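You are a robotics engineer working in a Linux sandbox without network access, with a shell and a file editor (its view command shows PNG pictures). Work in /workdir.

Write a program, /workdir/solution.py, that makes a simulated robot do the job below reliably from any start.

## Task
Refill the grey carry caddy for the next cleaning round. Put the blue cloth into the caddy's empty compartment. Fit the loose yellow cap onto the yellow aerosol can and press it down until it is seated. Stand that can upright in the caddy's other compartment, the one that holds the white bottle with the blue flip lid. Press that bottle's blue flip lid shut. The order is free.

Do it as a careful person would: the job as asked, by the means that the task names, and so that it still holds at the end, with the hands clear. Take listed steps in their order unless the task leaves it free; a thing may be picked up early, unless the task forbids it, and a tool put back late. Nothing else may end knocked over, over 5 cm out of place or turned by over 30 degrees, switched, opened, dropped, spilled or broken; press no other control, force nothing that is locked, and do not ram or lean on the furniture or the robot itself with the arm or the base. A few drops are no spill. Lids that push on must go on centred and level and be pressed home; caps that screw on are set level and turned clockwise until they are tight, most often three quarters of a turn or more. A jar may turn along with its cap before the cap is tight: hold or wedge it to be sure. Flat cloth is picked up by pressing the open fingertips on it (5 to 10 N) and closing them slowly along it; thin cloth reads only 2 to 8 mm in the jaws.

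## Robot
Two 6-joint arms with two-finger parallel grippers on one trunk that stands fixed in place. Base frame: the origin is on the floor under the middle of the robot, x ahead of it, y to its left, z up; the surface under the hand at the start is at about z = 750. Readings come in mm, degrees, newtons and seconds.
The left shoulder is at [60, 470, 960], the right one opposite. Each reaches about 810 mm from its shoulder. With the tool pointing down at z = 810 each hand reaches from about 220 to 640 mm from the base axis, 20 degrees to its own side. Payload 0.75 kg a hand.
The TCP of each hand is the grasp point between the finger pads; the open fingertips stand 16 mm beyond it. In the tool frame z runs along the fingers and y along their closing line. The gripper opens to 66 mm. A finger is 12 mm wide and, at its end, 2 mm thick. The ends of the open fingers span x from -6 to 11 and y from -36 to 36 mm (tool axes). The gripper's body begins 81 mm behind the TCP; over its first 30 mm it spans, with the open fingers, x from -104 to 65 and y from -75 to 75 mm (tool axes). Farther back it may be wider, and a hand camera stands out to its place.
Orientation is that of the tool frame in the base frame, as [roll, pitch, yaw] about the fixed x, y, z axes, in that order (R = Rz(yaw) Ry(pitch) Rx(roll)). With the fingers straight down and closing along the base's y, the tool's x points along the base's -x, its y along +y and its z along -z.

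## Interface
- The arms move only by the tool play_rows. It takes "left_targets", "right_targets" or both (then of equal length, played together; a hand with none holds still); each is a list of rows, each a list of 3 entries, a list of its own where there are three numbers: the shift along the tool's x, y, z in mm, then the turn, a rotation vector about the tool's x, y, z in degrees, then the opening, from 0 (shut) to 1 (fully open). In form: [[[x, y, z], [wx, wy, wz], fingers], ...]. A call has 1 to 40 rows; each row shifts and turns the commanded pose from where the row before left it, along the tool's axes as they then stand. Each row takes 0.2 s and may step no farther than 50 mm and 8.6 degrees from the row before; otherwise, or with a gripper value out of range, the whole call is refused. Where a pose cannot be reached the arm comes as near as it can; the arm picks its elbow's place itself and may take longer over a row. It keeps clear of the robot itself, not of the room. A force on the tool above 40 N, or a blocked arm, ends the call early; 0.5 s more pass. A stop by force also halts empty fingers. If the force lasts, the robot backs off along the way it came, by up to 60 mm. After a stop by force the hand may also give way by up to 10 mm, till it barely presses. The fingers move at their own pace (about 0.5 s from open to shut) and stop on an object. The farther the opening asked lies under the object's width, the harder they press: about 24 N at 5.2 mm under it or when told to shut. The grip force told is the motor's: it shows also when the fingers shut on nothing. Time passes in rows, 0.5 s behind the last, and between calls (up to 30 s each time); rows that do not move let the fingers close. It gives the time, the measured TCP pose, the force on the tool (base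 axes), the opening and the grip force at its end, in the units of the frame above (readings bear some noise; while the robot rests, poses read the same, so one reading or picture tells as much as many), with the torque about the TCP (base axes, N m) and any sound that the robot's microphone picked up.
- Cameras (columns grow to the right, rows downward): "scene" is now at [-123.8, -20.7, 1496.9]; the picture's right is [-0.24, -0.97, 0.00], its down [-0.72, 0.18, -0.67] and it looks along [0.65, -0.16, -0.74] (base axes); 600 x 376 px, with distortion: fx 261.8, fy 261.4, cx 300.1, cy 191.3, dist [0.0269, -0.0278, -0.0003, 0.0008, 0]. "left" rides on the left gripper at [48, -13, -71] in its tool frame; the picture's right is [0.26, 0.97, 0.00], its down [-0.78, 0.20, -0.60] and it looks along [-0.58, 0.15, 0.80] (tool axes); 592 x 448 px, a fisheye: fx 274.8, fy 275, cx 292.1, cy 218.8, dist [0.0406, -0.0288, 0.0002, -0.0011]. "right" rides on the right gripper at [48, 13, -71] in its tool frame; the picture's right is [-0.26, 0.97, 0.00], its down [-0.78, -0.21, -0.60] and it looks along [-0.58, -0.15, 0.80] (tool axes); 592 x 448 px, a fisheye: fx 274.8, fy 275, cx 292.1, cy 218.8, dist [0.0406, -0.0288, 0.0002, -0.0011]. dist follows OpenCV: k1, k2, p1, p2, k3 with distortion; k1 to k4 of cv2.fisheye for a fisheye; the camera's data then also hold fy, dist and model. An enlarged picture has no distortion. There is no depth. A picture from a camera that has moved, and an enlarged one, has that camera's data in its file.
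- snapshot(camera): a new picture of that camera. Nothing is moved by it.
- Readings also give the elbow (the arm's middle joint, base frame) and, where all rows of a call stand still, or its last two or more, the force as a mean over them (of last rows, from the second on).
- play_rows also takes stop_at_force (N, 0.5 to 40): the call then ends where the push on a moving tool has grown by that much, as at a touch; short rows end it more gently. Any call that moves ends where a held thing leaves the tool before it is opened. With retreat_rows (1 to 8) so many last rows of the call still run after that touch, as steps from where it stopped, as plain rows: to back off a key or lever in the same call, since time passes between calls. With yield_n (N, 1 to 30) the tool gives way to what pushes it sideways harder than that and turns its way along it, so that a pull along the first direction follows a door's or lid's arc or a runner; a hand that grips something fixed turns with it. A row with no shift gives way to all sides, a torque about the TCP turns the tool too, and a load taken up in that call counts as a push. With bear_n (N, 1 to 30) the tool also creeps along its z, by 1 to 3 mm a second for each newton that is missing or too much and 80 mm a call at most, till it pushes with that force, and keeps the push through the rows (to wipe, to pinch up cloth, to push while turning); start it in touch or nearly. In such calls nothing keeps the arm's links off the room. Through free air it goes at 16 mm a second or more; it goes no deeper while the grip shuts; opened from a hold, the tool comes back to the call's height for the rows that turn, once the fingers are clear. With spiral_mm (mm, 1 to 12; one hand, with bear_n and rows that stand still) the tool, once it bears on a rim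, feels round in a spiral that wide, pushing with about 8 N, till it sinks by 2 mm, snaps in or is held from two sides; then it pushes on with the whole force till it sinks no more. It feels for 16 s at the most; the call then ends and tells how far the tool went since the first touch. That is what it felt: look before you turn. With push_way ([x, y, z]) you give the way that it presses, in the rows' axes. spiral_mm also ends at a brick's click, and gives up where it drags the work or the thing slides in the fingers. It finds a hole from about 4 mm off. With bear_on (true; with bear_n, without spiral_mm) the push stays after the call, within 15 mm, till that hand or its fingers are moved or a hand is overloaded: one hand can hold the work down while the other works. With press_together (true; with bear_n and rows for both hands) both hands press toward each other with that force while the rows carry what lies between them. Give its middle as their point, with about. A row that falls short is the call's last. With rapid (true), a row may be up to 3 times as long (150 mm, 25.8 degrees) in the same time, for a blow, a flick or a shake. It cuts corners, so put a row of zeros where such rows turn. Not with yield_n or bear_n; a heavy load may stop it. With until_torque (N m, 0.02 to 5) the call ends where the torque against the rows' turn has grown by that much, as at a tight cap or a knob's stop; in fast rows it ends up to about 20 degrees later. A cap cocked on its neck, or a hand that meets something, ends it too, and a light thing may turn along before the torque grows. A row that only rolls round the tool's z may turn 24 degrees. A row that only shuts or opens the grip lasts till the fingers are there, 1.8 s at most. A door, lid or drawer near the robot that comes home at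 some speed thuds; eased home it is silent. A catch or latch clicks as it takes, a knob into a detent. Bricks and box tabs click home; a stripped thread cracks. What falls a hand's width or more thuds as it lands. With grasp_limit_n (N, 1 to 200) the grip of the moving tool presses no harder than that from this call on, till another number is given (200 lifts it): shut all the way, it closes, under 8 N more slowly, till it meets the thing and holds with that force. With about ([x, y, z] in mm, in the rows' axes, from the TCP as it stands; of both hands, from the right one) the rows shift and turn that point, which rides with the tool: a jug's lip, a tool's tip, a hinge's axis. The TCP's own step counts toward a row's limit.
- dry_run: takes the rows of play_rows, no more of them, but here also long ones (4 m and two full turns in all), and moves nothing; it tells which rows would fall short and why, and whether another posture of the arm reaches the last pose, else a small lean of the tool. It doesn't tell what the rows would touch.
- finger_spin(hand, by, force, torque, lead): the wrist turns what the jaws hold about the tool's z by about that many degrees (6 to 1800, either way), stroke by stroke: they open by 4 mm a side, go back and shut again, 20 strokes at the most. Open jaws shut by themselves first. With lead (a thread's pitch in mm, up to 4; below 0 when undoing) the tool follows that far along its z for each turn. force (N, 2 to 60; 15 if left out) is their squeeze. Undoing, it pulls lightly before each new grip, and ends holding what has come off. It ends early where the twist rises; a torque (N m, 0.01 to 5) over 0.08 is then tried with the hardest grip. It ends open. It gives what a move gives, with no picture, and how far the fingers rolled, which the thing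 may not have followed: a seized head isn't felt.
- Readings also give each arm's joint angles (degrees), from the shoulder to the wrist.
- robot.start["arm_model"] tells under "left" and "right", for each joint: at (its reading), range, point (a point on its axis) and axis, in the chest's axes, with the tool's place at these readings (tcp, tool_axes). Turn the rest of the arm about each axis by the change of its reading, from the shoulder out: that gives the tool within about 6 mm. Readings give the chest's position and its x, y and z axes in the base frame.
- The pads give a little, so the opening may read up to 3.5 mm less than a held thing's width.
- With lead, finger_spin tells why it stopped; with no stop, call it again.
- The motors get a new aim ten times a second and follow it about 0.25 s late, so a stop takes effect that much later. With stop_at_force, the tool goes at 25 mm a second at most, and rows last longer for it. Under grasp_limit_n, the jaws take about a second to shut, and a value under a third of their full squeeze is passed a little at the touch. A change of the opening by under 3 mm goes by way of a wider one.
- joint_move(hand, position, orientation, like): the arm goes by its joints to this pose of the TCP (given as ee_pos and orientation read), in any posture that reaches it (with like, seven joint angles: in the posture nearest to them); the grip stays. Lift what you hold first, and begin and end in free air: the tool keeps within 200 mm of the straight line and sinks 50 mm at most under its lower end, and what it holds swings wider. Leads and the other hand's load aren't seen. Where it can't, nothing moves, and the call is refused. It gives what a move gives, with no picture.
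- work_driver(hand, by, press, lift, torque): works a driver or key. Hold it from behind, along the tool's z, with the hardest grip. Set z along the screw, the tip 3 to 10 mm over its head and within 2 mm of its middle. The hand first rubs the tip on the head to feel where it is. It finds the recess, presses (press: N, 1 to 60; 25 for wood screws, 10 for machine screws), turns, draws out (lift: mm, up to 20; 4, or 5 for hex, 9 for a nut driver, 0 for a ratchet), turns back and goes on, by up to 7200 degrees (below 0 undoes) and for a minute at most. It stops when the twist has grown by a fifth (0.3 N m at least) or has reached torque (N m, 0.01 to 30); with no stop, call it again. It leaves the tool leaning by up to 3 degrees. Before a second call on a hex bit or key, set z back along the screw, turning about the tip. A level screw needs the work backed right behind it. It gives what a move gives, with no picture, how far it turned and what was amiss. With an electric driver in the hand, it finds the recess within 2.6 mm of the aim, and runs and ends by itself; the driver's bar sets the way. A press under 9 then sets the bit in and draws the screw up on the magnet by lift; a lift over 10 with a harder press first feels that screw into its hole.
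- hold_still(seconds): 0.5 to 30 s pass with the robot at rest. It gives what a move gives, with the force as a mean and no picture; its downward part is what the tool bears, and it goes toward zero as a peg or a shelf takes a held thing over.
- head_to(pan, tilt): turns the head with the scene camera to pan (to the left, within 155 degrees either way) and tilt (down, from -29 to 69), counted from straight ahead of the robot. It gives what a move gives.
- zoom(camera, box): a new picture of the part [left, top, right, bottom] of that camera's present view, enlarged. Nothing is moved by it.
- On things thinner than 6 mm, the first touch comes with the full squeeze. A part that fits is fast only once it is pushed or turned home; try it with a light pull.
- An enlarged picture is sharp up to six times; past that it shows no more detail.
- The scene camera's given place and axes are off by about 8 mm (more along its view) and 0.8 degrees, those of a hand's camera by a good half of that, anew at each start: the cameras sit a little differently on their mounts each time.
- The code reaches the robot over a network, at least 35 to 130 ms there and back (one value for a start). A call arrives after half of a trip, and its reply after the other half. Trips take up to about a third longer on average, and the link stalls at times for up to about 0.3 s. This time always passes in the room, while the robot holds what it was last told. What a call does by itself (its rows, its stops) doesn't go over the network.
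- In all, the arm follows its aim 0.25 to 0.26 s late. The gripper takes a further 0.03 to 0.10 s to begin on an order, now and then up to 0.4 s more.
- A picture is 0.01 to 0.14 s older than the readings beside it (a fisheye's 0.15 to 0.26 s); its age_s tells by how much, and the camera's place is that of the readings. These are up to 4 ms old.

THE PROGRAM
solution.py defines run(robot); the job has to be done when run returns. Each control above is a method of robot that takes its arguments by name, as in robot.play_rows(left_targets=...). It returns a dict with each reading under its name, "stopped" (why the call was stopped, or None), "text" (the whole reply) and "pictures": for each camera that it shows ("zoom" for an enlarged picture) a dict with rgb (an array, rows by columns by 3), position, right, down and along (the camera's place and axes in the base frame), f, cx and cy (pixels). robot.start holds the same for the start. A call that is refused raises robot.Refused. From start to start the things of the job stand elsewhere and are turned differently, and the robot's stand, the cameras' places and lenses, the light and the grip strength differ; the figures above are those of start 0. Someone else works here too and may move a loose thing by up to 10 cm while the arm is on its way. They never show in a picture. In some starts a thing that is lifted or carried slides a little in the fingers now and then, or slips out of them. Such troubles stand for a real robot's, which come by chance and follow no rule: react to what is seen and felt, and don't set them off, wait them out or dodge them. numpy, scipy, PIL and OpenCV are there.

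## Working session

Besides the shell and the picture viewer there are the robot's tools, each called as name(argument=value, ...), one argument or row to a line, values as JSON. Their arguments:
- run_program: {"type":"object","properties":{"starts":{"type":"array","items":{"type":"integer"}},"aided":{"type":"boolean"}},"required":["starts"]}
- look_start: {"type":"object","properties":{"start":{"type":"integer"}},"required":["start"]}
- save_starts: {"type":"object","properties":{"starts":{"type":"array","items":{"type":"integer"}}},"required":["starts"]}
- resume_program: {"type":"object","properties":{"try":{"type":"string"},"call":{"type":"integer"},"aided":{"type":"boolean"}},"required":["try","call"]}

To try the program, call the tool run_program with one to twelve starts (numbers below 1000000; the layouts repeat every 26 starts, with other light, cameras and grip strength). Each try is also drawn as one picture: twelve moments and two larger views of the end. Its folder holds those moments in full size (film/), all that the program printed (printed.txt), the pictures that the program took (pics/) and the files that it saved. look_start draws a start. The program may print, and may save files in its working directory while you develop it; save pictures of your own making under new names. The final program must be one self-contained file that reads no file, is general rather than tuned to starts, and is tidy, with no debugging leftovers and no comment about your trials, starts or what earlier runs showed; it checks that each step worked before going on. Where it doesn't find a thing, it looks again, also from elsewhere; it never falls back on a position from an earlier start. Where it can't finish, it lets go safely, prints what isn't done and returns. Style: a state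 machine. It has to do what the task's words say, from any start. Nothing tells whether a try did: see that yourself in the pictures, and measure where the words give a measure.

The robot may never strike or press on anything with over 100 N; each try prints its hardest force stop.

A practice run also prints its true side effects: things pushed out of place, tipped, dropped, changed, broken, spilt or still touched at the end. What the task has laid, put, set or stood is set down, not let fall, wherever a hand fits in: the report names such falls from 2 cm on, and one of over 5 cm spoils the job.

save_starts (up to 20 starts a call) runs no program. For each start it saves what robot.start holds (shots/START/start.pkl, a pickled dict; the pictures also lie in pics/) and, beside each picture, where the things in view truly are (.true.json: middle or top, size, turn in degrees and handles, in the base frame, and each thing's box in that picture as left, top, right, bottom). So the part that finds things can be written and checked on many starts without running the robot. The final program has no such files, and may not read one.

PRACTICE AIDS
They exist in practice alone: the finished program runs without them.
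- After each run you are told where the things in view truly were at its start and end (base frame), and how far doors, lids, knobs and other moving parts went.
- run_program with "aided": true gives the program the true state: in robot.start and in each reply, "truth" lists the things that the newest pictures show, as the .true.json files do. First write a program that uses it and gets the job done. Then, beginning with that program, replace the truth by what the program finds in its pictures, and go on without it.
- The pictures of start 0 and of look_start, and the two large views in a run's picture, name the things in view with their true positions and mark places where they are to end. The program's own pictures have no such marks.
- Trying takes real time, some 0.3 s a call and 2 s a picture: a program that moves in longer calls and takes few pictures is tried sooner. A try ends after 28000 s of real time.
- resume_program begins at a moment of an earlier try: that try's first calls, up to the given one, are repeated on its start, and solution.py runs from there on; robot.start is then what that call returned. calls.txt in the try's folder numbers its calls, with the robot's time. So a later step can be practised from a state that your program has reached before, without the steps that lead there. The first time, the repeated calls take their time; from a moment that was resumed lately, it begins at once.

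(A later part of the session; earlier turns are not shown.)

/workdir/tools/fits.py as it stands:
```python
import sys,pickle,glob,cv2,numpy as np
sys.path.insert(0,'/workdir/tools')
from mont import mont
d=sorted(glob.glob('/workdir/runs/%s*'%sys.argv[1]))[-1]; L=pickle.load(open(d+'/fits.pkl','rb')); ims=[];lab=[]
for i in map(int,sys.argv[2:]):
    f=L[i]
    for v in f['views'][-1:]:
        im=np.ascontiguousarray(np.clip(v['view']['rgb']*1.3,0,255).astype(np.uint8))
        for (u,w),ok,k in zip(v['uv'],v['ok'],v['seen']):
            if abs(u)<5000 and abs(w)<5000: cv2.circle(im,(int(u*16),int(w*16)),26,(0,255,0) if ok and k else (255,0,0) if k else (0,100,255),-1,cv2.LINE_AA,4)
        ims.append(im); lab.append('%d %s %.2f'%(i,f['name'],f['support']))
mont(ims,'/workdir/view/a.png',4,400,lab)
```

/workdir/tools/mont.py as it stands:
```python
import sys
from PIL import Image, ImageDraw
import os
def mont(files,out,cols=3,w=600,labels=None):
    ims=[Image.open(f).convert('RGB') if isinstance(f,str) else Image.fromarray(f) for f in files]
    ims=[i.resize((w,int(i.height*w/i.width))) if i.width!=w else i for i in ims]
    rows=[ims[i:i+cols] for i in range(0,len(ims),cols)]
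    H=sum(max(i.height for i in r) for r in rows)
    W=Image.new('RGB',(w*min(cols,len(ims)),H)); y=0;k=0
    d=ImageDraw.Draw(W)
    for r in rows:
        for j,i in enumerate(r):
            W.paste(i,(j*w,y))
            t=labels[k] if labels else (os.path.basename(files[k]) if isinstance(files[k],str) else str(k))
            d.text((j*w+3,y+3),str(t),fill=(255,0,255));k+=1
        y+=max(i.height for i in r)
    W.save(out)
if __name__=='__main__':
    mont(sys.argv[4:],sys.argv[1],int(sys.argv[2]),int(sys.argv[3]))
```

run_program(
  starts=[0,2,14,22],
  aided=true,
)

```text
start 0: the program ran to its end; ended at 220 s after 172 calls; force stops 0; side effects: none; picture: runs/014_start0/film.png
truly, at the start (base frame, mm): cleaning cloth middle [320.0, -452.0, 753.0], its own corners [[183.0, -332.0, 753.0], [200.0, -588.0, 753.0], [457.0, -572.0, 754.0], [440.0, -315.0, 755.0]], 100% lying open; caddy top [332.0, -90.0, 755.0], turned -90.0 degrees; furniture polish can middle [360.0, 166.0, 847.0], turned 116.0 degrees; cream cleaner flip lid middle [482.0, -201.0, 977.0], turned to 120.0 degrees (shut 0.0, open 150.0); cream cleaner middle [449.0, -201.0, 857.0], turned -90.0 degrees; carry caddy middle [390.0, -90.0, 856.0], turned -90.0 degrees; lid middle [370.0, 270.0, 776.0], turned -90.0 degrees
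truly, at the end (base frame, mm): cleaning cloth middle [333.0, -86.0, 786.0], its own corners [[299.0, -106.0, 757.0], [362.0, -166.0, 758.0], [361.0, 10.0, 759.0], [291.0, -52.0, 757.0]], 22% lying open; caddy top [332.0, -90.0, 755.0], turned -90.0 degrees; furniture polish can middle [459.0, 32.0, 853.0], turned 85.0 degrees; cream cleaner flip lid middle [448.0, -202.0, 965.0], turned to -0.0 degrees (shut 0.0, open 150.0)
truly, parts that move: cream cleaner flip lid turns from 0 (shut) to 150 (open) degrees: 120 at the start, -0 to 120 on the way, -0 at the end; spray bottle trigger turns from 0 (shut) to 20 (open) degrees: -0 at the start, -0 to -0 on the way, -0 at the end

start 2: the program ran to its end; ended at 243 s after 197 calls; force stops 0; side effects: none; picture: runs/014_start2/film.png
truly, at the start (base frame, mm): cleaning cloth middle [370.0, -502.0, 753.0], its own corners [[232.0, -382.0, 753.0], [249.0, -638.0, 753.0], [507.0, -622.0, 754.0], [490.0, -365.0, 755.0]], 100% lying open; caddy top [381.0, -140.0, 755.0], turned -90.0 degrees; furniture polish can middle [305.0, 93.0, 847.0], turned 49.0 degrees; cream cleaner flip lid middle [532.0, -251.0, 977.0], turned to 120.0 degrees (shut 0.0, open 150.0); cream cleaner middle [498.0, -250.0, 857.0], turned -90.0 degrees; carry caddy middle [440.0, -140.0, 856.0], turned -90.0 degrees
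truly, at the end (base frame, mm): cleaning cloth middle [375.0, -130.0, 788.0], its own corners [[347.0, -164.0, 757.0], [410.0, -208.0, 758.0], [430.0, -52.0, 761.0], [367.0, -93.0, 757.0]], 21% lying open; caddy top [381.0, -140.0, 755.0], turned -90.0 degrees; furniture polish can middle [502.0, -14.0, 853.0], turned 53.0 degrees; cream cleaner flip lid middle [497.0, -251.0, 965.0], turned to -0.0 degrees (shut 0.0, open 150.0)
truly, parts that move: cream cleaner flip lid turns from 0 (shut) to 150 (open) degrees: 120 at the start, -0 to 120 on the way, -0 at the end; spray bottle trigger turns from 0 (shut) to 20 (open) degrees: -0 at the start, -0 to -0 on the way, -0 at the end
Setback in pick_can: the capped can is not between the fingers.

start 14: the program ran to its end; ended at 211 s after 156 calls; force stops 0; side effects: none; picture: runs/014_start14/film.png
truly, at the start (base frame, mm): cleaning cloth middle [320.0, -402.0, 753.0], its own corners [[182.0, -282.0, 753.0], [199.0, -538.0, 753.0], [457.0, -522.0, 754.0], [440.0, -265.0, 755.0]], 100% lying open; caddy top [331.0, -40.0, 755.0], turned -90.0 degrees; furniture polish can middle [260.0, 230.0, 847.0], turned -84.0 degrees; cream cleaner flip lid middle [482.0, -151.0, 977.0], turned to 120.0 degrees (shut 0.0, open 150.0); cream cleaner middle [448.0, -150.0, 857.0], turned -90.0 degrees; carry caddy middle [390.0, -40.0, 856.0], turned -90.0 degrees; lid middle [370.0, 320.0, 776.0], turned -90.0 degrees
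truly, at the end (base frame, mm): cleaning cloth middle [322.0, -56.0, 786.0], its own corners [[328.0, -104.0, 761.0], [378.0, -39.0, 759.0], [380.0, -65.0, 762.0], [337.0, 6.0, 761.0]], 21% lying open; caddy top [331.0, -40.0, 755.0], turned -90.0 degrees; furniture polish can middle [457.0, 78.0, 852.0], turned -99.0 degrees; cream cleaner flip lid middle [448.0, -151.0, 964.0], turned to -0.0 degrees (shut 0.0, open 150.0)
truly, parts that move: cream cleaner flip lid turns from 0 (shut) to 150 (open) degrees: 120 at the start, -0 to 121 on the way, -0 at the end; spray bottle trigger turns from 0 (shut) to 20 (open) degrees: -0 at the start, -0 to -0 on the way, -0 at the end

start 22: the program ran to its end; ended at 303 s after 238 calls; force stops 0; side effects: none; picture: runs/014_start22/film.png
truly, at the start (base frame, mm): cleaning cloth middle [320.0, -402.0, 753.0], its own corners [[183.0, -282.0, 753.0], [200.0, -538.0, 753.0], [457.0, -522.0, 754.0], [440.0, -265.0, 755.0]], 100% lying open; caddy top [332.0, -40.0, 755.0], turned -90.0 degrees; furniture polish can middle [384.0, 242.0, 847.0], turned -12.0 degrees; cream cleaner flip lid middle [482.0, -151.0, 977.0], turned to 120.0 degrees (shut 0.0, open 150.0); cream cleaner middle [449.0, -151.0, 857.0], turned -90.0 degrees; carry caddy middle [390.0, -40.0, 856.0], turned -90.0 degrees; lid middle [370.0, 320.0, 776.0], turned -90.0 degrees
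truly, at the end (base frame, mm): cleaning cloth middle [324.0, -71.0, 782.0], its own corners [[299.0, -103.0, 757.0], [340.0, -144.0, 757.0], [381.0, -46.0, 766.0], [320.0, -20.0, 757.0]], 20% lying open; caddy top [332.0, -40.0, 755.0], turned -90.0 degrees; furniture polish can middle [459.0, 80.0, 853.0], turned -46.0 degrees; cream cleaner flip lid middle [448.0, -151.0, 965.0], turned to -0.0 degrees (shut 0.0, open 150.0)
truly, parts that move: cream cleaner flip lid turns from 0 (shut) to 150 (open) degrees: 120 at the start, -0 to 126.1 on the way, -0 at the end; spray bottle trigger turns from 0 (shut) to 20 (open) degrees: -0 at the start, -0 to -0 on the way, -0 at the end
Setback in stand_can: nothing was felt under the capped can.
```

```bash
cd /workdir && ls runs && sed -n '/== pick_can/,$p' runs/014_start22/log.txt | cut -c1-220
```

```text
003_start0
004_start0
005_start0
006_start3
007_start3
007_start7
008_start11
008_start3
008_start7
009_start3
010_start12
010_start14
010_start18
010_start21
010_start22
010_start25
010_start4
010_start8
011_start3
012_start0
013_start0
014_start0
014_start14
014_start2
014_start22
== pick_can 152s
      plan_can tilt 35 merit 28.0 (-105, (66, 118))
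      plan_can tilt 42 merit 34.3 (-100, (66, 118))
      plan_can tilt 49 merit 37.7 (-105, (66, 118))
      plan_can tilt 56 merit 37.8 (-105, (66, 118))
      plan_can tilt 63 merit 37.8 (-105, (66, 118))
      plan_can tilt 70 merit 35.0 (-100, (66, 118))
   chose [-70  49] merit 135.5
   #110 160s l17 [353.4, 320.0, 1017.0] [176  48 106] F [0 3 8] g 66.1  
      fit48 wide capped_can [379.7 242.9 743.5] tilt [ 0.9 -1.1 -0. ] sup 0.61 vis 1.00 moved [0. 0. 0.]
      fit49 close capped_can [379.4 244.9 743. ] tilt [ 1.4 -0.9 -0. ] sup 0.89 vis 0.76 moved [-0.3  2.  -0.5]
   #113 163s l4 [345.6, 320.3, 973.8] [174  48 105] F [0 2 8] g 66.1  
      fit50 wide capped_can [373.7 237.  744.5] tilt [-0.1 -0.1 -0. ] sup 0.91 vis 0.87 moved [0. 0. 0.]
      fit51 close capped_can [373.1 238.  744.6] tilt [ 0.1  0.1 -0. ] sup 0.79 vis 0.85 moved [-0.5  1.   0.1]
   #116 165s l5 [357.0, 286.4, 941.0] [174  47 105] F [-11   5   2] g 66.1  
      fit52 wide capped_can [375.6 236.9 744.5] tilt [ 0.4  0.1 -0. ] sup 0.89 vis 0.84 moved [0. 0. 0.]
      fit53 close capped_can [374.7 238.  744.5] tilt [ 0.7  0.4 -0. ] sup 0.79 vis 0.83 moved [-0.9  1.2  0.1]
   #119 169s l9 [376.0, 237.7, 899.8] [174  46 106] F [-11   6   4] g 66.1  
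      fit54 close capped_can [379.1 235.3 745.1] tilt [-0.8 -0.4 -0. ] sup 0.70 vis 0.76 moved [ 3.  -0.4 -0.2]
   #121 170s l2 [378.9, 239.3, 898.4] [173  46 105] F [-12   2   2] g 66.1  
   #122 172s l2 [379.1, 239.0, 898.5] [173  46 105] F [-13   3   2] g 56.6  
   #123 173s l1 [379.3, 239.0, 898.5] [174  46 105] F [-5  2  2] g 56.6  
         TRUE furniture polish can [382. 244. 980.]
         TRUE lid [ 384.  244. 1072.]
   #124 176s l10 [380.1, 242.1, 1031.7] [174  46 106] F [  2  -2 -14] g 56.6  
      fit55 close capped_can [378.3 238.7 878.9] tilt [-0.8  0.5  0.5] sup 0.68 vis 0.74 moved [ 0.1 -0.7  0.6]
      fit56 close capped_can [378.5 238.6 879.2] tilt [-0.9  0.4  0.5] sup 0.70 vis 0.75 moved [ 0.3 -0.8  8.9]
== stand_can 176s
      fit57 close caddy [388.1 -40.7 749.8] tilt [-0.   0.  -0.3] sup 0.73 vis 1.00 moved [ 0.   0.2 -0.2]
      plan_can tilt 48 merit 35.5 (-105, (66, 118))
         TRUE furniture polish can [459. 195. 993.]
         TRUE lid [ 460.  190. 1085.]
   #128 180s l8 [457.2, 189.2, 1042.3] [176  42  73] F [-20   6  -9] g 56.6  
      fit58 close capped_can [455.5 187.4 889.3] tilt [ -0.1  -0.1 -34.2] sup 0.62 vis 0.76 moved [-1.2 -3.3  0.1]
      fit59 close capped_can [455.2 187.1 888.8] tilt [ -0.2   0.  -34.2] sup 0.61 vis 0.76 moved [-1.5 -3.6  7.6]
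      fit60 close capped_can [456.6 190.8 870.5] tilt [  0.8   0.2 -34.2] sup 0.67 vis 0.62 moved [-0.1  0.1 -2.7]
      fit61 close capped_can [456.7 190.7 870.6] tilt [  0.8   0.1 -34.2] sup 0.62 vis 0.61 moved [0.1 0.  5.4]
      fit62 wide capped_can [459.2 199.6 892.3] tilt [  2.1   2.6 -34. ] sup 0.66 vis 0.93 moved [0. 0. 0.]
      fit63 close capped_can [456.1 198.4 896. ] tilt [  2.3   2.1 -34. ] sup 0.63 vis 1.00 moved [-3.2 -1.2  3.6]
      fit64 close caddy [388.1 -40.8 749.8] tilt [-0.   0.  -0.3] sup 0.71 vis 1.00 moved [ 0.  -0.1 -0.2]
         TRUE furniture polish can [457. 190. 980.]
         TRUE lid [ 457.  189. 1072.]
   #136 184s l2 [453.8, 186.7, 1028.3] [175  44  71] F [22 -8 -1] g 56.6  
         TRUE furniture polish can [456. 191. 987.]
         TRUE lid [ 454.  191. 1079.]
   #137 185s l2 [451.8, 188.5, 1035.7] [173  45  70] F [22 -7  0] g 56.6  
         TRUE furniture polish can [455.  91. 995.]
         TRUE lid [ 453.   91. 1087.]
   #138 188s l10 [450.7, 86.9, 1044.0] [172  45  69] F [-19  12  -7] g 56.6  
         TRUE furniture polish can [455.  90. 988.]
         TRUE lid [ 454.   89. 1080.]
   #139 189s l2 [451.1, 85.8, 1036.6] [173  44  70] F [-17  11  -7] g 56.6  
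         TRUE furniture polish can [457.  80. 916.]
         TRUE lid [ 457.   79. 1008.]
   #140 192s l9 [453.0, 75.9, 964.6] [174  44  70] F [-4  3  0] g 56.6  
      fit65 close capped_can [450.9  72.7 793.8] tilt [ -0.7   0.1 -34.6] sup 0.57 vis 0.63 moved [-1.  -3.4  0.4]
      fit66 close capped_can [450.5  73.6 790.2] tilt [ -0.4   0.3 -34.6] sup 0.56 vis 0.60 moved [-1.3 -2.5  4.8]
      fit67 close capped_can [450.4  72.5 786. ] tilt [ -0.9   0.2 -34.6] sup 0.53 vis 0.63 moved [-1.5 -3.6  8.6]
      fit68 close capped_can [451.6  73.2 756.8] tilt [  0.4  -0.4 -34.6] sup 0.61 vis 0.65 moved [ -0.2  -2.9 -12.6]
         TRUE furniture polish can [457.  82. 906.]
         TRUE lid [457.  81. 998.]
   #145 195s l2 [453.2, 78.0, 955.1] [174  45  70] F [ 2 -1  4] g 56.6  
         TRUE furniture polish can [458.  83. 903.]
         TRUE lid [458.  82. 995.]
   #146 196s l2 [453.5, 78.9, 951.5] [174  44  71] F [-9  4 -1] g 56.6  
   #147 197s l2 [453.7, 79.4, 949.7] [174  44  70] F [13 -7 -3] g 56.6  
         TRUE furniture polish can [457.  82. 899.]
         TRUE lid [457.  82. 991.]
   #148 198s l2 [453.3, 78.8, 948.2] [174  45  70] F [ 4 -2  3] g 56.6  
   #149 199s l2 [454.0, 78.9, 946.2] [174  45  70] F [-10   7  -2] g 56.6  
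         TRUE furniture polish can [458.  83. 896.]
         TRUE lid [458.  82. 988.]
   #150 200s l2 [453.5, 79.5, 944.3] [174  44  70] F [4 1 4] g 56.6  
         TRUE furniture polish can [458.  83. 893.]
         TRUE lid [458.  82. 985.]
   #151 201s l2 [453.5, 79.0, 942.2] [174  44  70] F [ 4 -1  3] g 56.6  
         TRUE lid [457.  82. 983.]
   #152 202s l2 [453.5, 79.1, 939.8] [174  44  70] F [4 0 4] g 56.6  
         TRUE furniture polish can [458.  83. 888.]
   #153 203s l2 [453.4, 79.0, 937.2] [174  45  70] F [ 4 -1  2] g 56.6  
         TRUE lid [457.  82. 978.]
   #154 204s l2 [453.2, 79.0, 934.5] [174  45  70] F [3 0 4] g 56.6  
         TRUE furniture polish can [457.  83. 883.]
         TRUE lid [457.  82. 975.]
   #155 205s l2 [452.8, 78.8, 931.3] [174  45  70] F [3 0 4] g 56.6  
   #156 206s l2 [453.6, 78.6, 930.6] [174  45  70] F [-9  6  0] g 56.6  
         TRUE furniture polish can [458.  82. 878.]
         TRUE lid [457.  82. 970.]
   #157 208s l3 [452.9, 79.0, 926.6] [174  45  70] F [ 3 -1  4] g 56.6  
         TRUE furniture polish can [457.  83. 874.]
         TRUE lid [457.  82. 966.]
   #158 209s l2 [452.9, 79.0, 922.9] [174  45  71] F [-15  10  -3] g 56.6  
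   #159 210s l2 [453.9, 78.9, 921.5] [174  45  70] F [-8  6  1] g 56.6  
         TRUE furniture polish can [457.  83. 870.]
         TRUE lid [457.  82. 962.]
   #160 211s l2 [452.5, 79.6, 918.7] [174  45  70] F [ 4 -1  4] g 56.6  
Setback in stand_can: nothing was felt under the capped can.
== recover 211s
         TRUE furniture polish can [ 455.   82. 1041.]
         TRUE lid [ 455.   82. 1133.]
   #161 214s l13 [452.7, 77.8, 1090.6] [174  45  70] F [-18  10 -12] g 56.6  
         TRUE furniture polish can [386. 241. 949.]
         TRUE lid [ 384.  245. 1041.]
   #162 219s l20 [380.4, 241.2, 1000.0] [172  48 104] F [1 2 5] g 56.6  
         TRUE furniture polish can [383. 239. 917.]
         TRUE lid [ 382.  241. 1009.]
   #163 220s l4 [378.1, 237.9, 968.2] [172  48 104] F [1 1 6] g 56.6  
         TRUE furniture polish can [383. 241. 915.]
         TRUE lid [ 383.  243. 1007.]
   #164 221s l2 [378.2, 239.9, 966.3] [173  47 105] F [ 9 -4 -5] g 56.6  
         TRUE furniture polish can [384. 240. 917.]
         TRUE lid [ 383.  242. 1009.]
   #165 222s l2 [378.5, 239.1, 967.7] [172  47 104] F [11 -6 -6] g 56.6  
         TRUE furniture polish can [387. 241. 916.]
         TRUE lid [ 385.  244. 1008.]
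   #166 223s l2 [381.1, 240.4, 967.4] [172  48 104] F [-2  0  2] g 56.6  
   #167 224s l2 [381.0, 240.6, 967.0] [172  48 104] F [-2  0  0] g 56.6  
   #168 225s l1 [381.0, 240.7, 966.9] [172  48 104] F [-3  0  0] g 56.6  
         TRUE furniture polish can [391. 237. 848.]
         TRUE lid [391. 237. 940.]
   #169 227s l3 [382.7, 241.1, 968.6] [172  48 104] F [-3 -2  3] g 65.7  
== survey 227s
   #170 229s l7 [365.1, 290.9, 1018.5] [172  49 104] F [  2  -2 -10] g 65.7  
   #171 233s l16 [280.2, 503.6, 1129.2] [ 178    6 -180] F [ 2 -1 -9] g 65.7  
      fit69 close caddy [388.  -40.8 749.7] tilt [-0.   0.  -0.3] sup 0.72 vis 1.00 moved [-0.  -0.2 -0.3]
== check_lid 233s
      fit70 wide flip_top [ 446.7 -151.6  959.4] tilt [-0.  -0.1 -0.3] sup 0.87 vis 1.00 moved [0. 0. 0.]
      fit71 wide flip_top [ 457.  -154.6  959. ] tilt [-0.  -0.  -0.3] sup 0.36 vis 1.00 moved [0. 0. 0.]
      fit72 wide flip_top [ 457.  -154.6  959.1] tilt [-0.  -0.  -0.3] sup 0.34 vis 1.00 moved [0. 0. 0.]
   -> None {'caddy': array([388. , -40.8, 750. ]), 'top': array([ 445. , -151.2,  960.9]), 'can': array([387.3, 242.1, 750. ]), 'cap': array([373.3, 320.9, 750. ])} 0
== check_cloth 233s
      cloth in 790 out 0  
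   -> None {'caddy': array([388. , -40.8, 750. ]), 'top': array([ 445. , -151.2,  960.9]), 'can': array([387.3, 242.1, 750. ]), 'cap': array([373.3, 320.9, 750. ])} 0
== check_can 233s
      fit73 wide seated_cap [493.1  85.3 754.6] tilt [-0.  0.  0.] sup 0.15 vis 1.00 moved [0. 0. 0.]
      fit74 wide capped_can [392.2 237.1 749.3] tilt [ 0.1 -0.4 -0. ] sup 0.59 vis 1.00 moved [0. 0. 0.]
      fit75 close capped_can [393.8 237.8 748.2] tilt [ 0.  -0.5  0. ] sup 0.69 vis 1.00 moved [ 1.6  0.7 -1.1]
      fit76 close seated_cap [394.  237.8 747.7] tilt [-0.  -0.4  0. ] sup 0.85 vis 1.00 moved [ 0.2  0.1 -0.5]
   -> pick_can {'caddy': array([388. , -40.8, 750. ]), 'top': array([ 445. , -151.2,  960.9]), 'can': array([393.8, 237.8, 750. ]), 'cap': array([373.3, 320.9, 750. ])} 0
== pick_can 233s
      plan_can tilt 35 merit 29.3 (-105, (66, 118))
      plan_can tilt 42 merit 34.3 (-100, (66, 118))
      plan_can tilt 49 merit 37.7 (-105, (66, 118))
      plan_can tilt 56 merit 37.8 (-105, (66, 118))
      plan_can tilt 63 merit 37.8 (-105, (66, 118))
      plan_can tilt 70 merit 35.0 (-100, (66, 118))
   chose [-70  49] merit 135.5
   #180 240s l16 [362.1, 315.0, 1017.5] [174  48 104] F [0 2 7] g 65.7  
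      fit77 wide capped_can [377.4 238.8 743.9] tilt [-0.5  0.2 -0. ] sup 0.66 vis 1.00 moved [0. 0. 0.]
      fit78 close capped_can [377.  240.7 742.6] tilt [1.4 1.  0. ] sup 0.92 vis 0.74 moved [-0.4  2.  -1.3]
   #183 243s l4 [352.3, 316.5, 972.8] [173  47 105] F [2 3 7] g 65.7  
      fit79 wide capped_can [380.5 233.2 744.7] tilt [-0.  -0.1  0. ] sup 0.91 vis 0.88 moved [0. 0. 0.]
      fit80 close capped_can [380.  233.4 744.9] tilt [0.1 0.1 0. ] sup 0.80 vis 0.85 moved [-0.6  0.2  0.3]
   #186 246s l5 [363.7, 281.9, 943.2] [174  47 105] F [-12   5   1] g 65.7  
      fit81 wide capped_can [382.6 232.4 744.5] tilt [0.2 0.  0. ] sup 0.90 vis 0.84 moved [0. 0. 0.]
      fit82 close capped_can [381.8 233.8 744.5] tilt [0.6 0.4 0. ] sup 0.85 vis 0.83 moved [-0.9  1.4 -0.1]
   #189 249s l9 [383.2, 232.5, 899.4] [173  46 105] F [-10   6   3] g 65.7  
      fit83 close capped_can [385.3 231.1 745.1] tilt [-0.9 -0.5  0. ] sup 0.73 vis 0.76 moved [ 2.2 -0.5 -0.1]
   #191 251s l2 [385.0, 234.8, 899.3] [174  46 106] F [-10   3   3] g 65.7  
   #192 252s l2 [384.9, 235.0, 898.1] [174  46 106] F [-12   1   1] g 56.6  
   #193 254s l1 [385.2, 235.0, 898.2] [174  46 106] F [-6  4  2] g 56.2  
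         TRUE furniture polish can [388. 243. 978.]
         TRUE lid [ 390.  243. 1070.]
   #194 256s l10 [386.0, 240.6, 1029.3] [175  45 107] F [  1  -1 -14] g 56.2  
      fit84 close capped_can [384.7 237.4 876.8] tilt [-0.7  0.4  0.5] sup 0.71 vis 0.75 moved [ 0.5 -1.   0.7]
== stand_can 256s
      fit85 close caddy [388.  -40.7 749.8] tilt [-0.   0.  -0.3] sup 0.73 vis 1.00 moved [ 0.   0.1 -0.2]
      plan_can tilt 47 merit 34.8 (-105, (66, 118))
         TRUE furniture polish can [458. 195. 993.]
         TRUE lid [ 460.  190. 1085.]
   #197 260s l8 [456.5, 189.2, 1042.3] [178  42  73] F [-19   7  -9] g 56.2  
      fit86 close capped_can [454.7 187.8 889.7] tilt [ -0.2   0.  -35.2] sup 0.59 vis 0.76 moved [-1.  -3.1  0.3]
      fit87 close capped_can [456.1 190.9 871.6] tilt [  0.6   0.  -35.2] sup 0.58 vis 0.61 moved [ 0.5  0.  -9.8]
      fit88 close capped_can [456.1 191.2 871.5] tilt [  0.9   0.1 -35.2] sup 0.69 vis 0.61 moved [ 0.5  0.4 -1.9]
      fit89 close capped_can [456.3 190.9 871.5] tilt [  0.8   0.1 -35.2] sup 0.62 vis 0.61 moved [0.7 0.1 6.1]
      fit90 wide capped_can [461.8 201.4 889.1] tilt [  2.1   3.1 -35.1] sup 0.64 vis 0.94 moved [0. 0. 0.]
      fit91 close capped_can [455.5 199.  896.4] tilt [  2.3   2.3 -35.1] sup 0.63 vis 1.00 moved [-6.3 -2.5  7.2]
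      fit92 close caddy [388.1 -40.8 749.9] tilt [-0.   0.  -0.3] sup 0.73 vis 1.00 moved [ 0.  -0.1 -0.1]
         TRUE furniture polish can [456. 191. 979.]
         TRUE lid [ 456.  189. 1071.]
   #205 264s l2 [453.3, 187.3, 1027.5] [176  44  72] F [22 -8  0] g 56.2  
         TRUE furniture polish can [456. 190. 987.]
         TRUE lid [ 454.  190. 1079.]
   #206 266s l2 [451.7, 187.6, 1035.9] [174  44  70] F [22 -8  0] g 56.2  
         TRUE furniture polish can [455.  90. 995.]
         TRUE lid [ 453.   89. 1087.]
   #207 268s l10 [450.6, 85.8, 1043.7] [173  44  70] F [-19  12  -9] g 56.2  
         TRUE furniture polish can [454.  89. 986.]
         TRUE lid [ 454.   88. 1079.]
   #208 269s l2 [451.1, 84.9, 1035.3] [174  44  70] F [-16   9  -7] g 56.2  
         TRUE furniture polish can [455.  79. 918.]
         TRUE lid [ 455.   78. 1010.]
   #209 271s l8 [451.6, 75.1, 966.5] [175  44  71] F [3 0 4] g 56.2  
      fit93 close capped_can [448.8  71.  792.7] tilt [ -1.3   0.1 -35.5] sup 0.61 vis 0.61 moved [-1.2 -3.7 -2.8]
      fit94 close capped_can [448.9  70.8 788.3] tilt [ -1.5   0.  -35.5] sup 0.59 vis 0.62 moved [-1.  -3.9  0.8]
      fit95 close capped_can [448.5  71.1 787.7] tilt [ -1.2   0.2 -35.5] sup 0.55 vis 0.64 moved [-1.5 -3.6  8.2]
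      fit96 close capped_can [449.4  73.3 757.8] tilt [  0.7   0.  -35.5] sup 0.54 vis 0.65 moved [ -0.6  -1.4 -13.7]
         TRUE furniture polish can [456.  80. 871.]
         TRUE lid [455.  77. 963.]
   #214 276s l6 [451.2, 75.5, 919.5] [175  43  71] F [ 3 -1  3] g 56.2  
         TRUE furniture polish can [456.  80. 867.]
         TRUE lid [455.  77. 959.]
   #215 276s l2 [451.1, 74.9, 915.5] [175  43  71] F [ 4 -1  4] g 56.2  
         TRUE furniture polish can [456.  80. 864.]
         TRUE lid [455.  76. 956.]
   #216 278s l2 [450.9, 75.0, 913.0] [174  43  71] F [-11   5   0] g 56.2  
   #217 279s l2 [450.9, 74.5, 911.4] [175  43  71] F [-8  6  0] g 56.2  
         TRUE furniture polish can [456.  79. 859.]
         TRUE lid [455.  76. 951.]
   #218 280s l2 [450.7, 74.8, 907.8] [174  43  71] F [ 3 -2  4] g 56.2  
         TRUE furniture polish can [456.  80. 857.]
         TRUE lid [455.  77. 949.]
   #219 281s l2 [450.9, 75.1, 905.6] [175  43  71] F [-15   9  -1] g 56.2  
         TRUE furniture polish can [456.  79. 855.]
   #220 282s l2 [450.6, 74.6, 904.5] [174  43  71] F [ 3 -2  6] g 56.2  
         TRUE lid [455.  76. 946.]
   #221 283s l2 [450.7, 74.6, 902.8] [174  43  71] F [ 4 -2  5] g 56.2  
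         TRUE furniture polish can [457.  79. 853.]
   #222 284s l2 [451.6, 74.4, 902.0] [175  43  71] F [-16  10   1] g 56.2  
   #223 285s l3 [451.9, 73.2, 902.0] [174  44  72] F [-6  3  7] g 56.2  
   #224 286s l3 [451.9, 73.4, 901.9] [174  44  71] F [ 3 -1  8] g 56.2  
   #225 288s l4 [452.1, 73.1, 901.8] [174  44  71] F [-6  4  9] g 56.2  
         TRUE furniture polish can [458.  77. 853.]
         TRUE lid [457.  74. 945.]
   #226 289s l4 [452.7, 72.3, 901.9] [174  44  72] F [-1  1 11] g 56.2  
   #227 290s l2 [452.7, 72.0, 902.1] [174  44  72] F [-6  6  2] g 56.2  
   #228 291s l1 [452.7, 72.0, 902.0] [174  44  72] F [ 4 -1  4] g 56.2  
         TRUE furniture polish can [459.  80. 853.]
         TRUE lid [459.  79. 945.]
   #229 292s l3 [453.3, 72.0, 901.3] [174  44  72] F [-6  4  1] g 65.7  
== survey 292s
   #230 295s l7 [466.3, 120.7, 945.3] [174  44  72] F [ 3 -3 -8] g 65.7  
   #231 296s l5 [465.5, 122.5, 1016.5] [174  44  72] F [ -1  -1 -10] g 65.7  
   #232 301s l20 [278.4, 502.4, 1133.2] [ 179    6 -180] F [12  1  8] g 65.7  
      fit97 close caddy [388.4 -41.5 749.6] tilt [-0.  -0.  -0.4] sup 0.74 vis 1.00 moved [ 0.3 -0.7 -0.4]
== check_lid 301s
      fit98 wide flip_top [ 447.  -152.3  959. ] tilt [-0.  -0.1 -0.4] sup 0.89 vis 1.00 moved [0. 0. 0.]
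      fit99 wide flip_top [ 457.  -155.2  959.1] tilt [-0.  -0.  -0.4] sup 0.33 vis 1.00 moved [0. 0. 0.]
      fit100 wide flip_top [ 457.  -155.2  959.1] tilt [-0.  -0.  -0.4] sup 0.34 vis 1.00 moved [0. 0. 0.]
   -> None {'caddy': array([388.4, -41.5, 750. ]), 'top': array([ 445.2, -151.9,  960.7]), 'can': array([393.8, 237.8, 750. ]), 'cap': array([373.3, 320.9, 750. ])} 0
== check_cloth 301s
      cloth in 793 out 0  
   -> None {'caddy': array([388.4, -41.5, 750. ]), 'top': array([ 445.2, -151.9,  960.7]), 'can': array([393.8, 237.8, 750. ]), 'cap': array([373.3, 320.9, 750. ])} 0
== check_can 301s
      fit101 wide seated_cap [454.   77.8 758.3] tilt [ 0.1 -0.  -0. ] sup 0.81 vis 1.00 moved [0. 0. 0.]
      fit102 close seated_cap [452.9  77.8 759.2] tilt [ 0.1  0.  -0. ] sup 0.74 vis 1.00 moved [-1.  -0.1  0.9]
   -> None {'caddy': array([388.4, -41.5, 750. ]), 'top': array([ 445.2, -151.9,  960.7]), 'can': array([393.8, 237.8, 750. ]), 'cap': array([373.3, 320.9, 750. ])} 0
```

View /workdir/runs/014_start22/film.png

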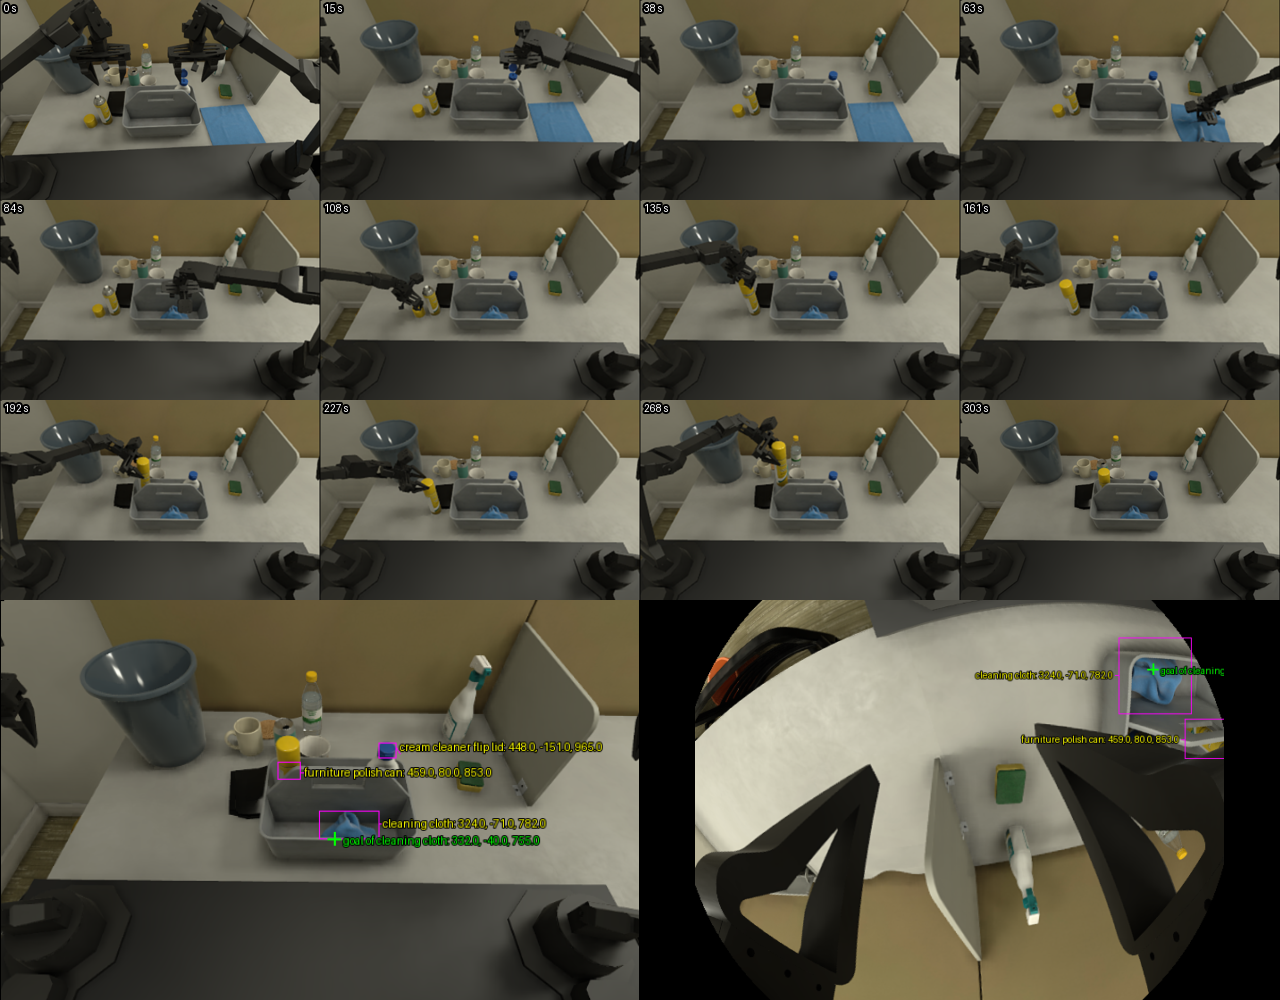

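```bash
cd /workdir && python3 tools/fits.py 014_start22 53 54 55 58 60 63 65 68 && grep -B12 "Setback" runs/014_start2/log.txt | cut -c1-200 && grep -n "TRUE furn\|TRUE lid" runs/014_start{0,2,14}/log.txt | tail -0; for s in 0 2 14; do grep "snap\|click\|thud" runs/014_start$s/log.txt | cut -c1-200; done
```

```text
      fit50 wide capped_can [302.4  82.6 745.6] tilt [-3. -1. -0.] sup 0.64 vis 0.88 moved [0. 0. 0.]
      fit51 close capped_can [302.6  91.9 746.3] tilt [-0.  -0.7 -0.1] sup 0.88 vis 0.64 moved [0.2 9.4 0.7]
   #118 160s l6 [321.2, 202.5, 938.3] [178  69  78] F [3 0 6] g 65.8  
      fit52 wide capped_can [298.6  86.7 747.2] tilt [-0.8  0.  -0.1] sup 0.86 vis 0.78 moved [0. 0. 0.]
      fit53 close capped_can [298.7  86.7 747.3] tilt [-0.9 -0.1 -0.1] sup 0.80 vis 0.75 moved [0.1 0.  0.2]
   #121 162s l5 [309.8, 154.4, 918.7] [176  70  77] F [-10   8   4] g 65.8  
   #122 163s l2 [310.8, 154.3, 918.3] [179  70  80] F [ -2   1 -10] g 65.8  
   #123 164s l2 [311.9, 154.1, 920.7] [176  70  77] F [-2  0 -9] g 65.8  
      fit54 wide capped_can [296.5  82.2 748.3] tilt [-2.1  0.9 -0.1] sup 0.75 vis 0.75 moved [0. 0. 0.]
      fit55 close capped_can [296.7  81.  748.1] tilt [-2.3  0.8 -0.1] sup 0.68 vis 0.74 moved [ 0.3 -1.1 -0.3]
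   #126 168s l9 [302.5, 91.9, 897.6] [177  72  77] F [-10   8   6] g 65.8  
      fit56 close capped_can [306.1  86.4 747.3] tilt [-0.5 -1.8 -0.1] sup 0.58 vis 0.70 moved [ 6.9 -1.6  2.3]
Setback in pick_can: the capped can is not between the fingers.
   #23 28s r2 [436.1, -199.7, 985.5] [177  18 179] F [5 1 8] g 0.0  !! ['heard: click']
   #96 141s l3 [363.7, 158.3, 953.8] [177   9 135] F [ 6 -8 18] g 55.9  !! ['heard: snap']
   #22 28s r3 [488.3, -254.9, 983.0] [180  16 180] F [3 0 4] g 0.0  !! ['heard: click']
   #97 135s l3 [306.5, 88.8, 954.6] [179  10 125] F [ 1 -3 15] g 55.0  !! ['heard: snap']
   #23 34s r3 [438.9, -161.3, 982.1] [180  16 180] F [ 9  6 13] g 0.0  !! ['heard: click']
   #95 141s l3 [262.8, 225.0, 953.3] [177  10 129] F [ 1 -4 21] g 55.6  !! ['heard: snap']
```

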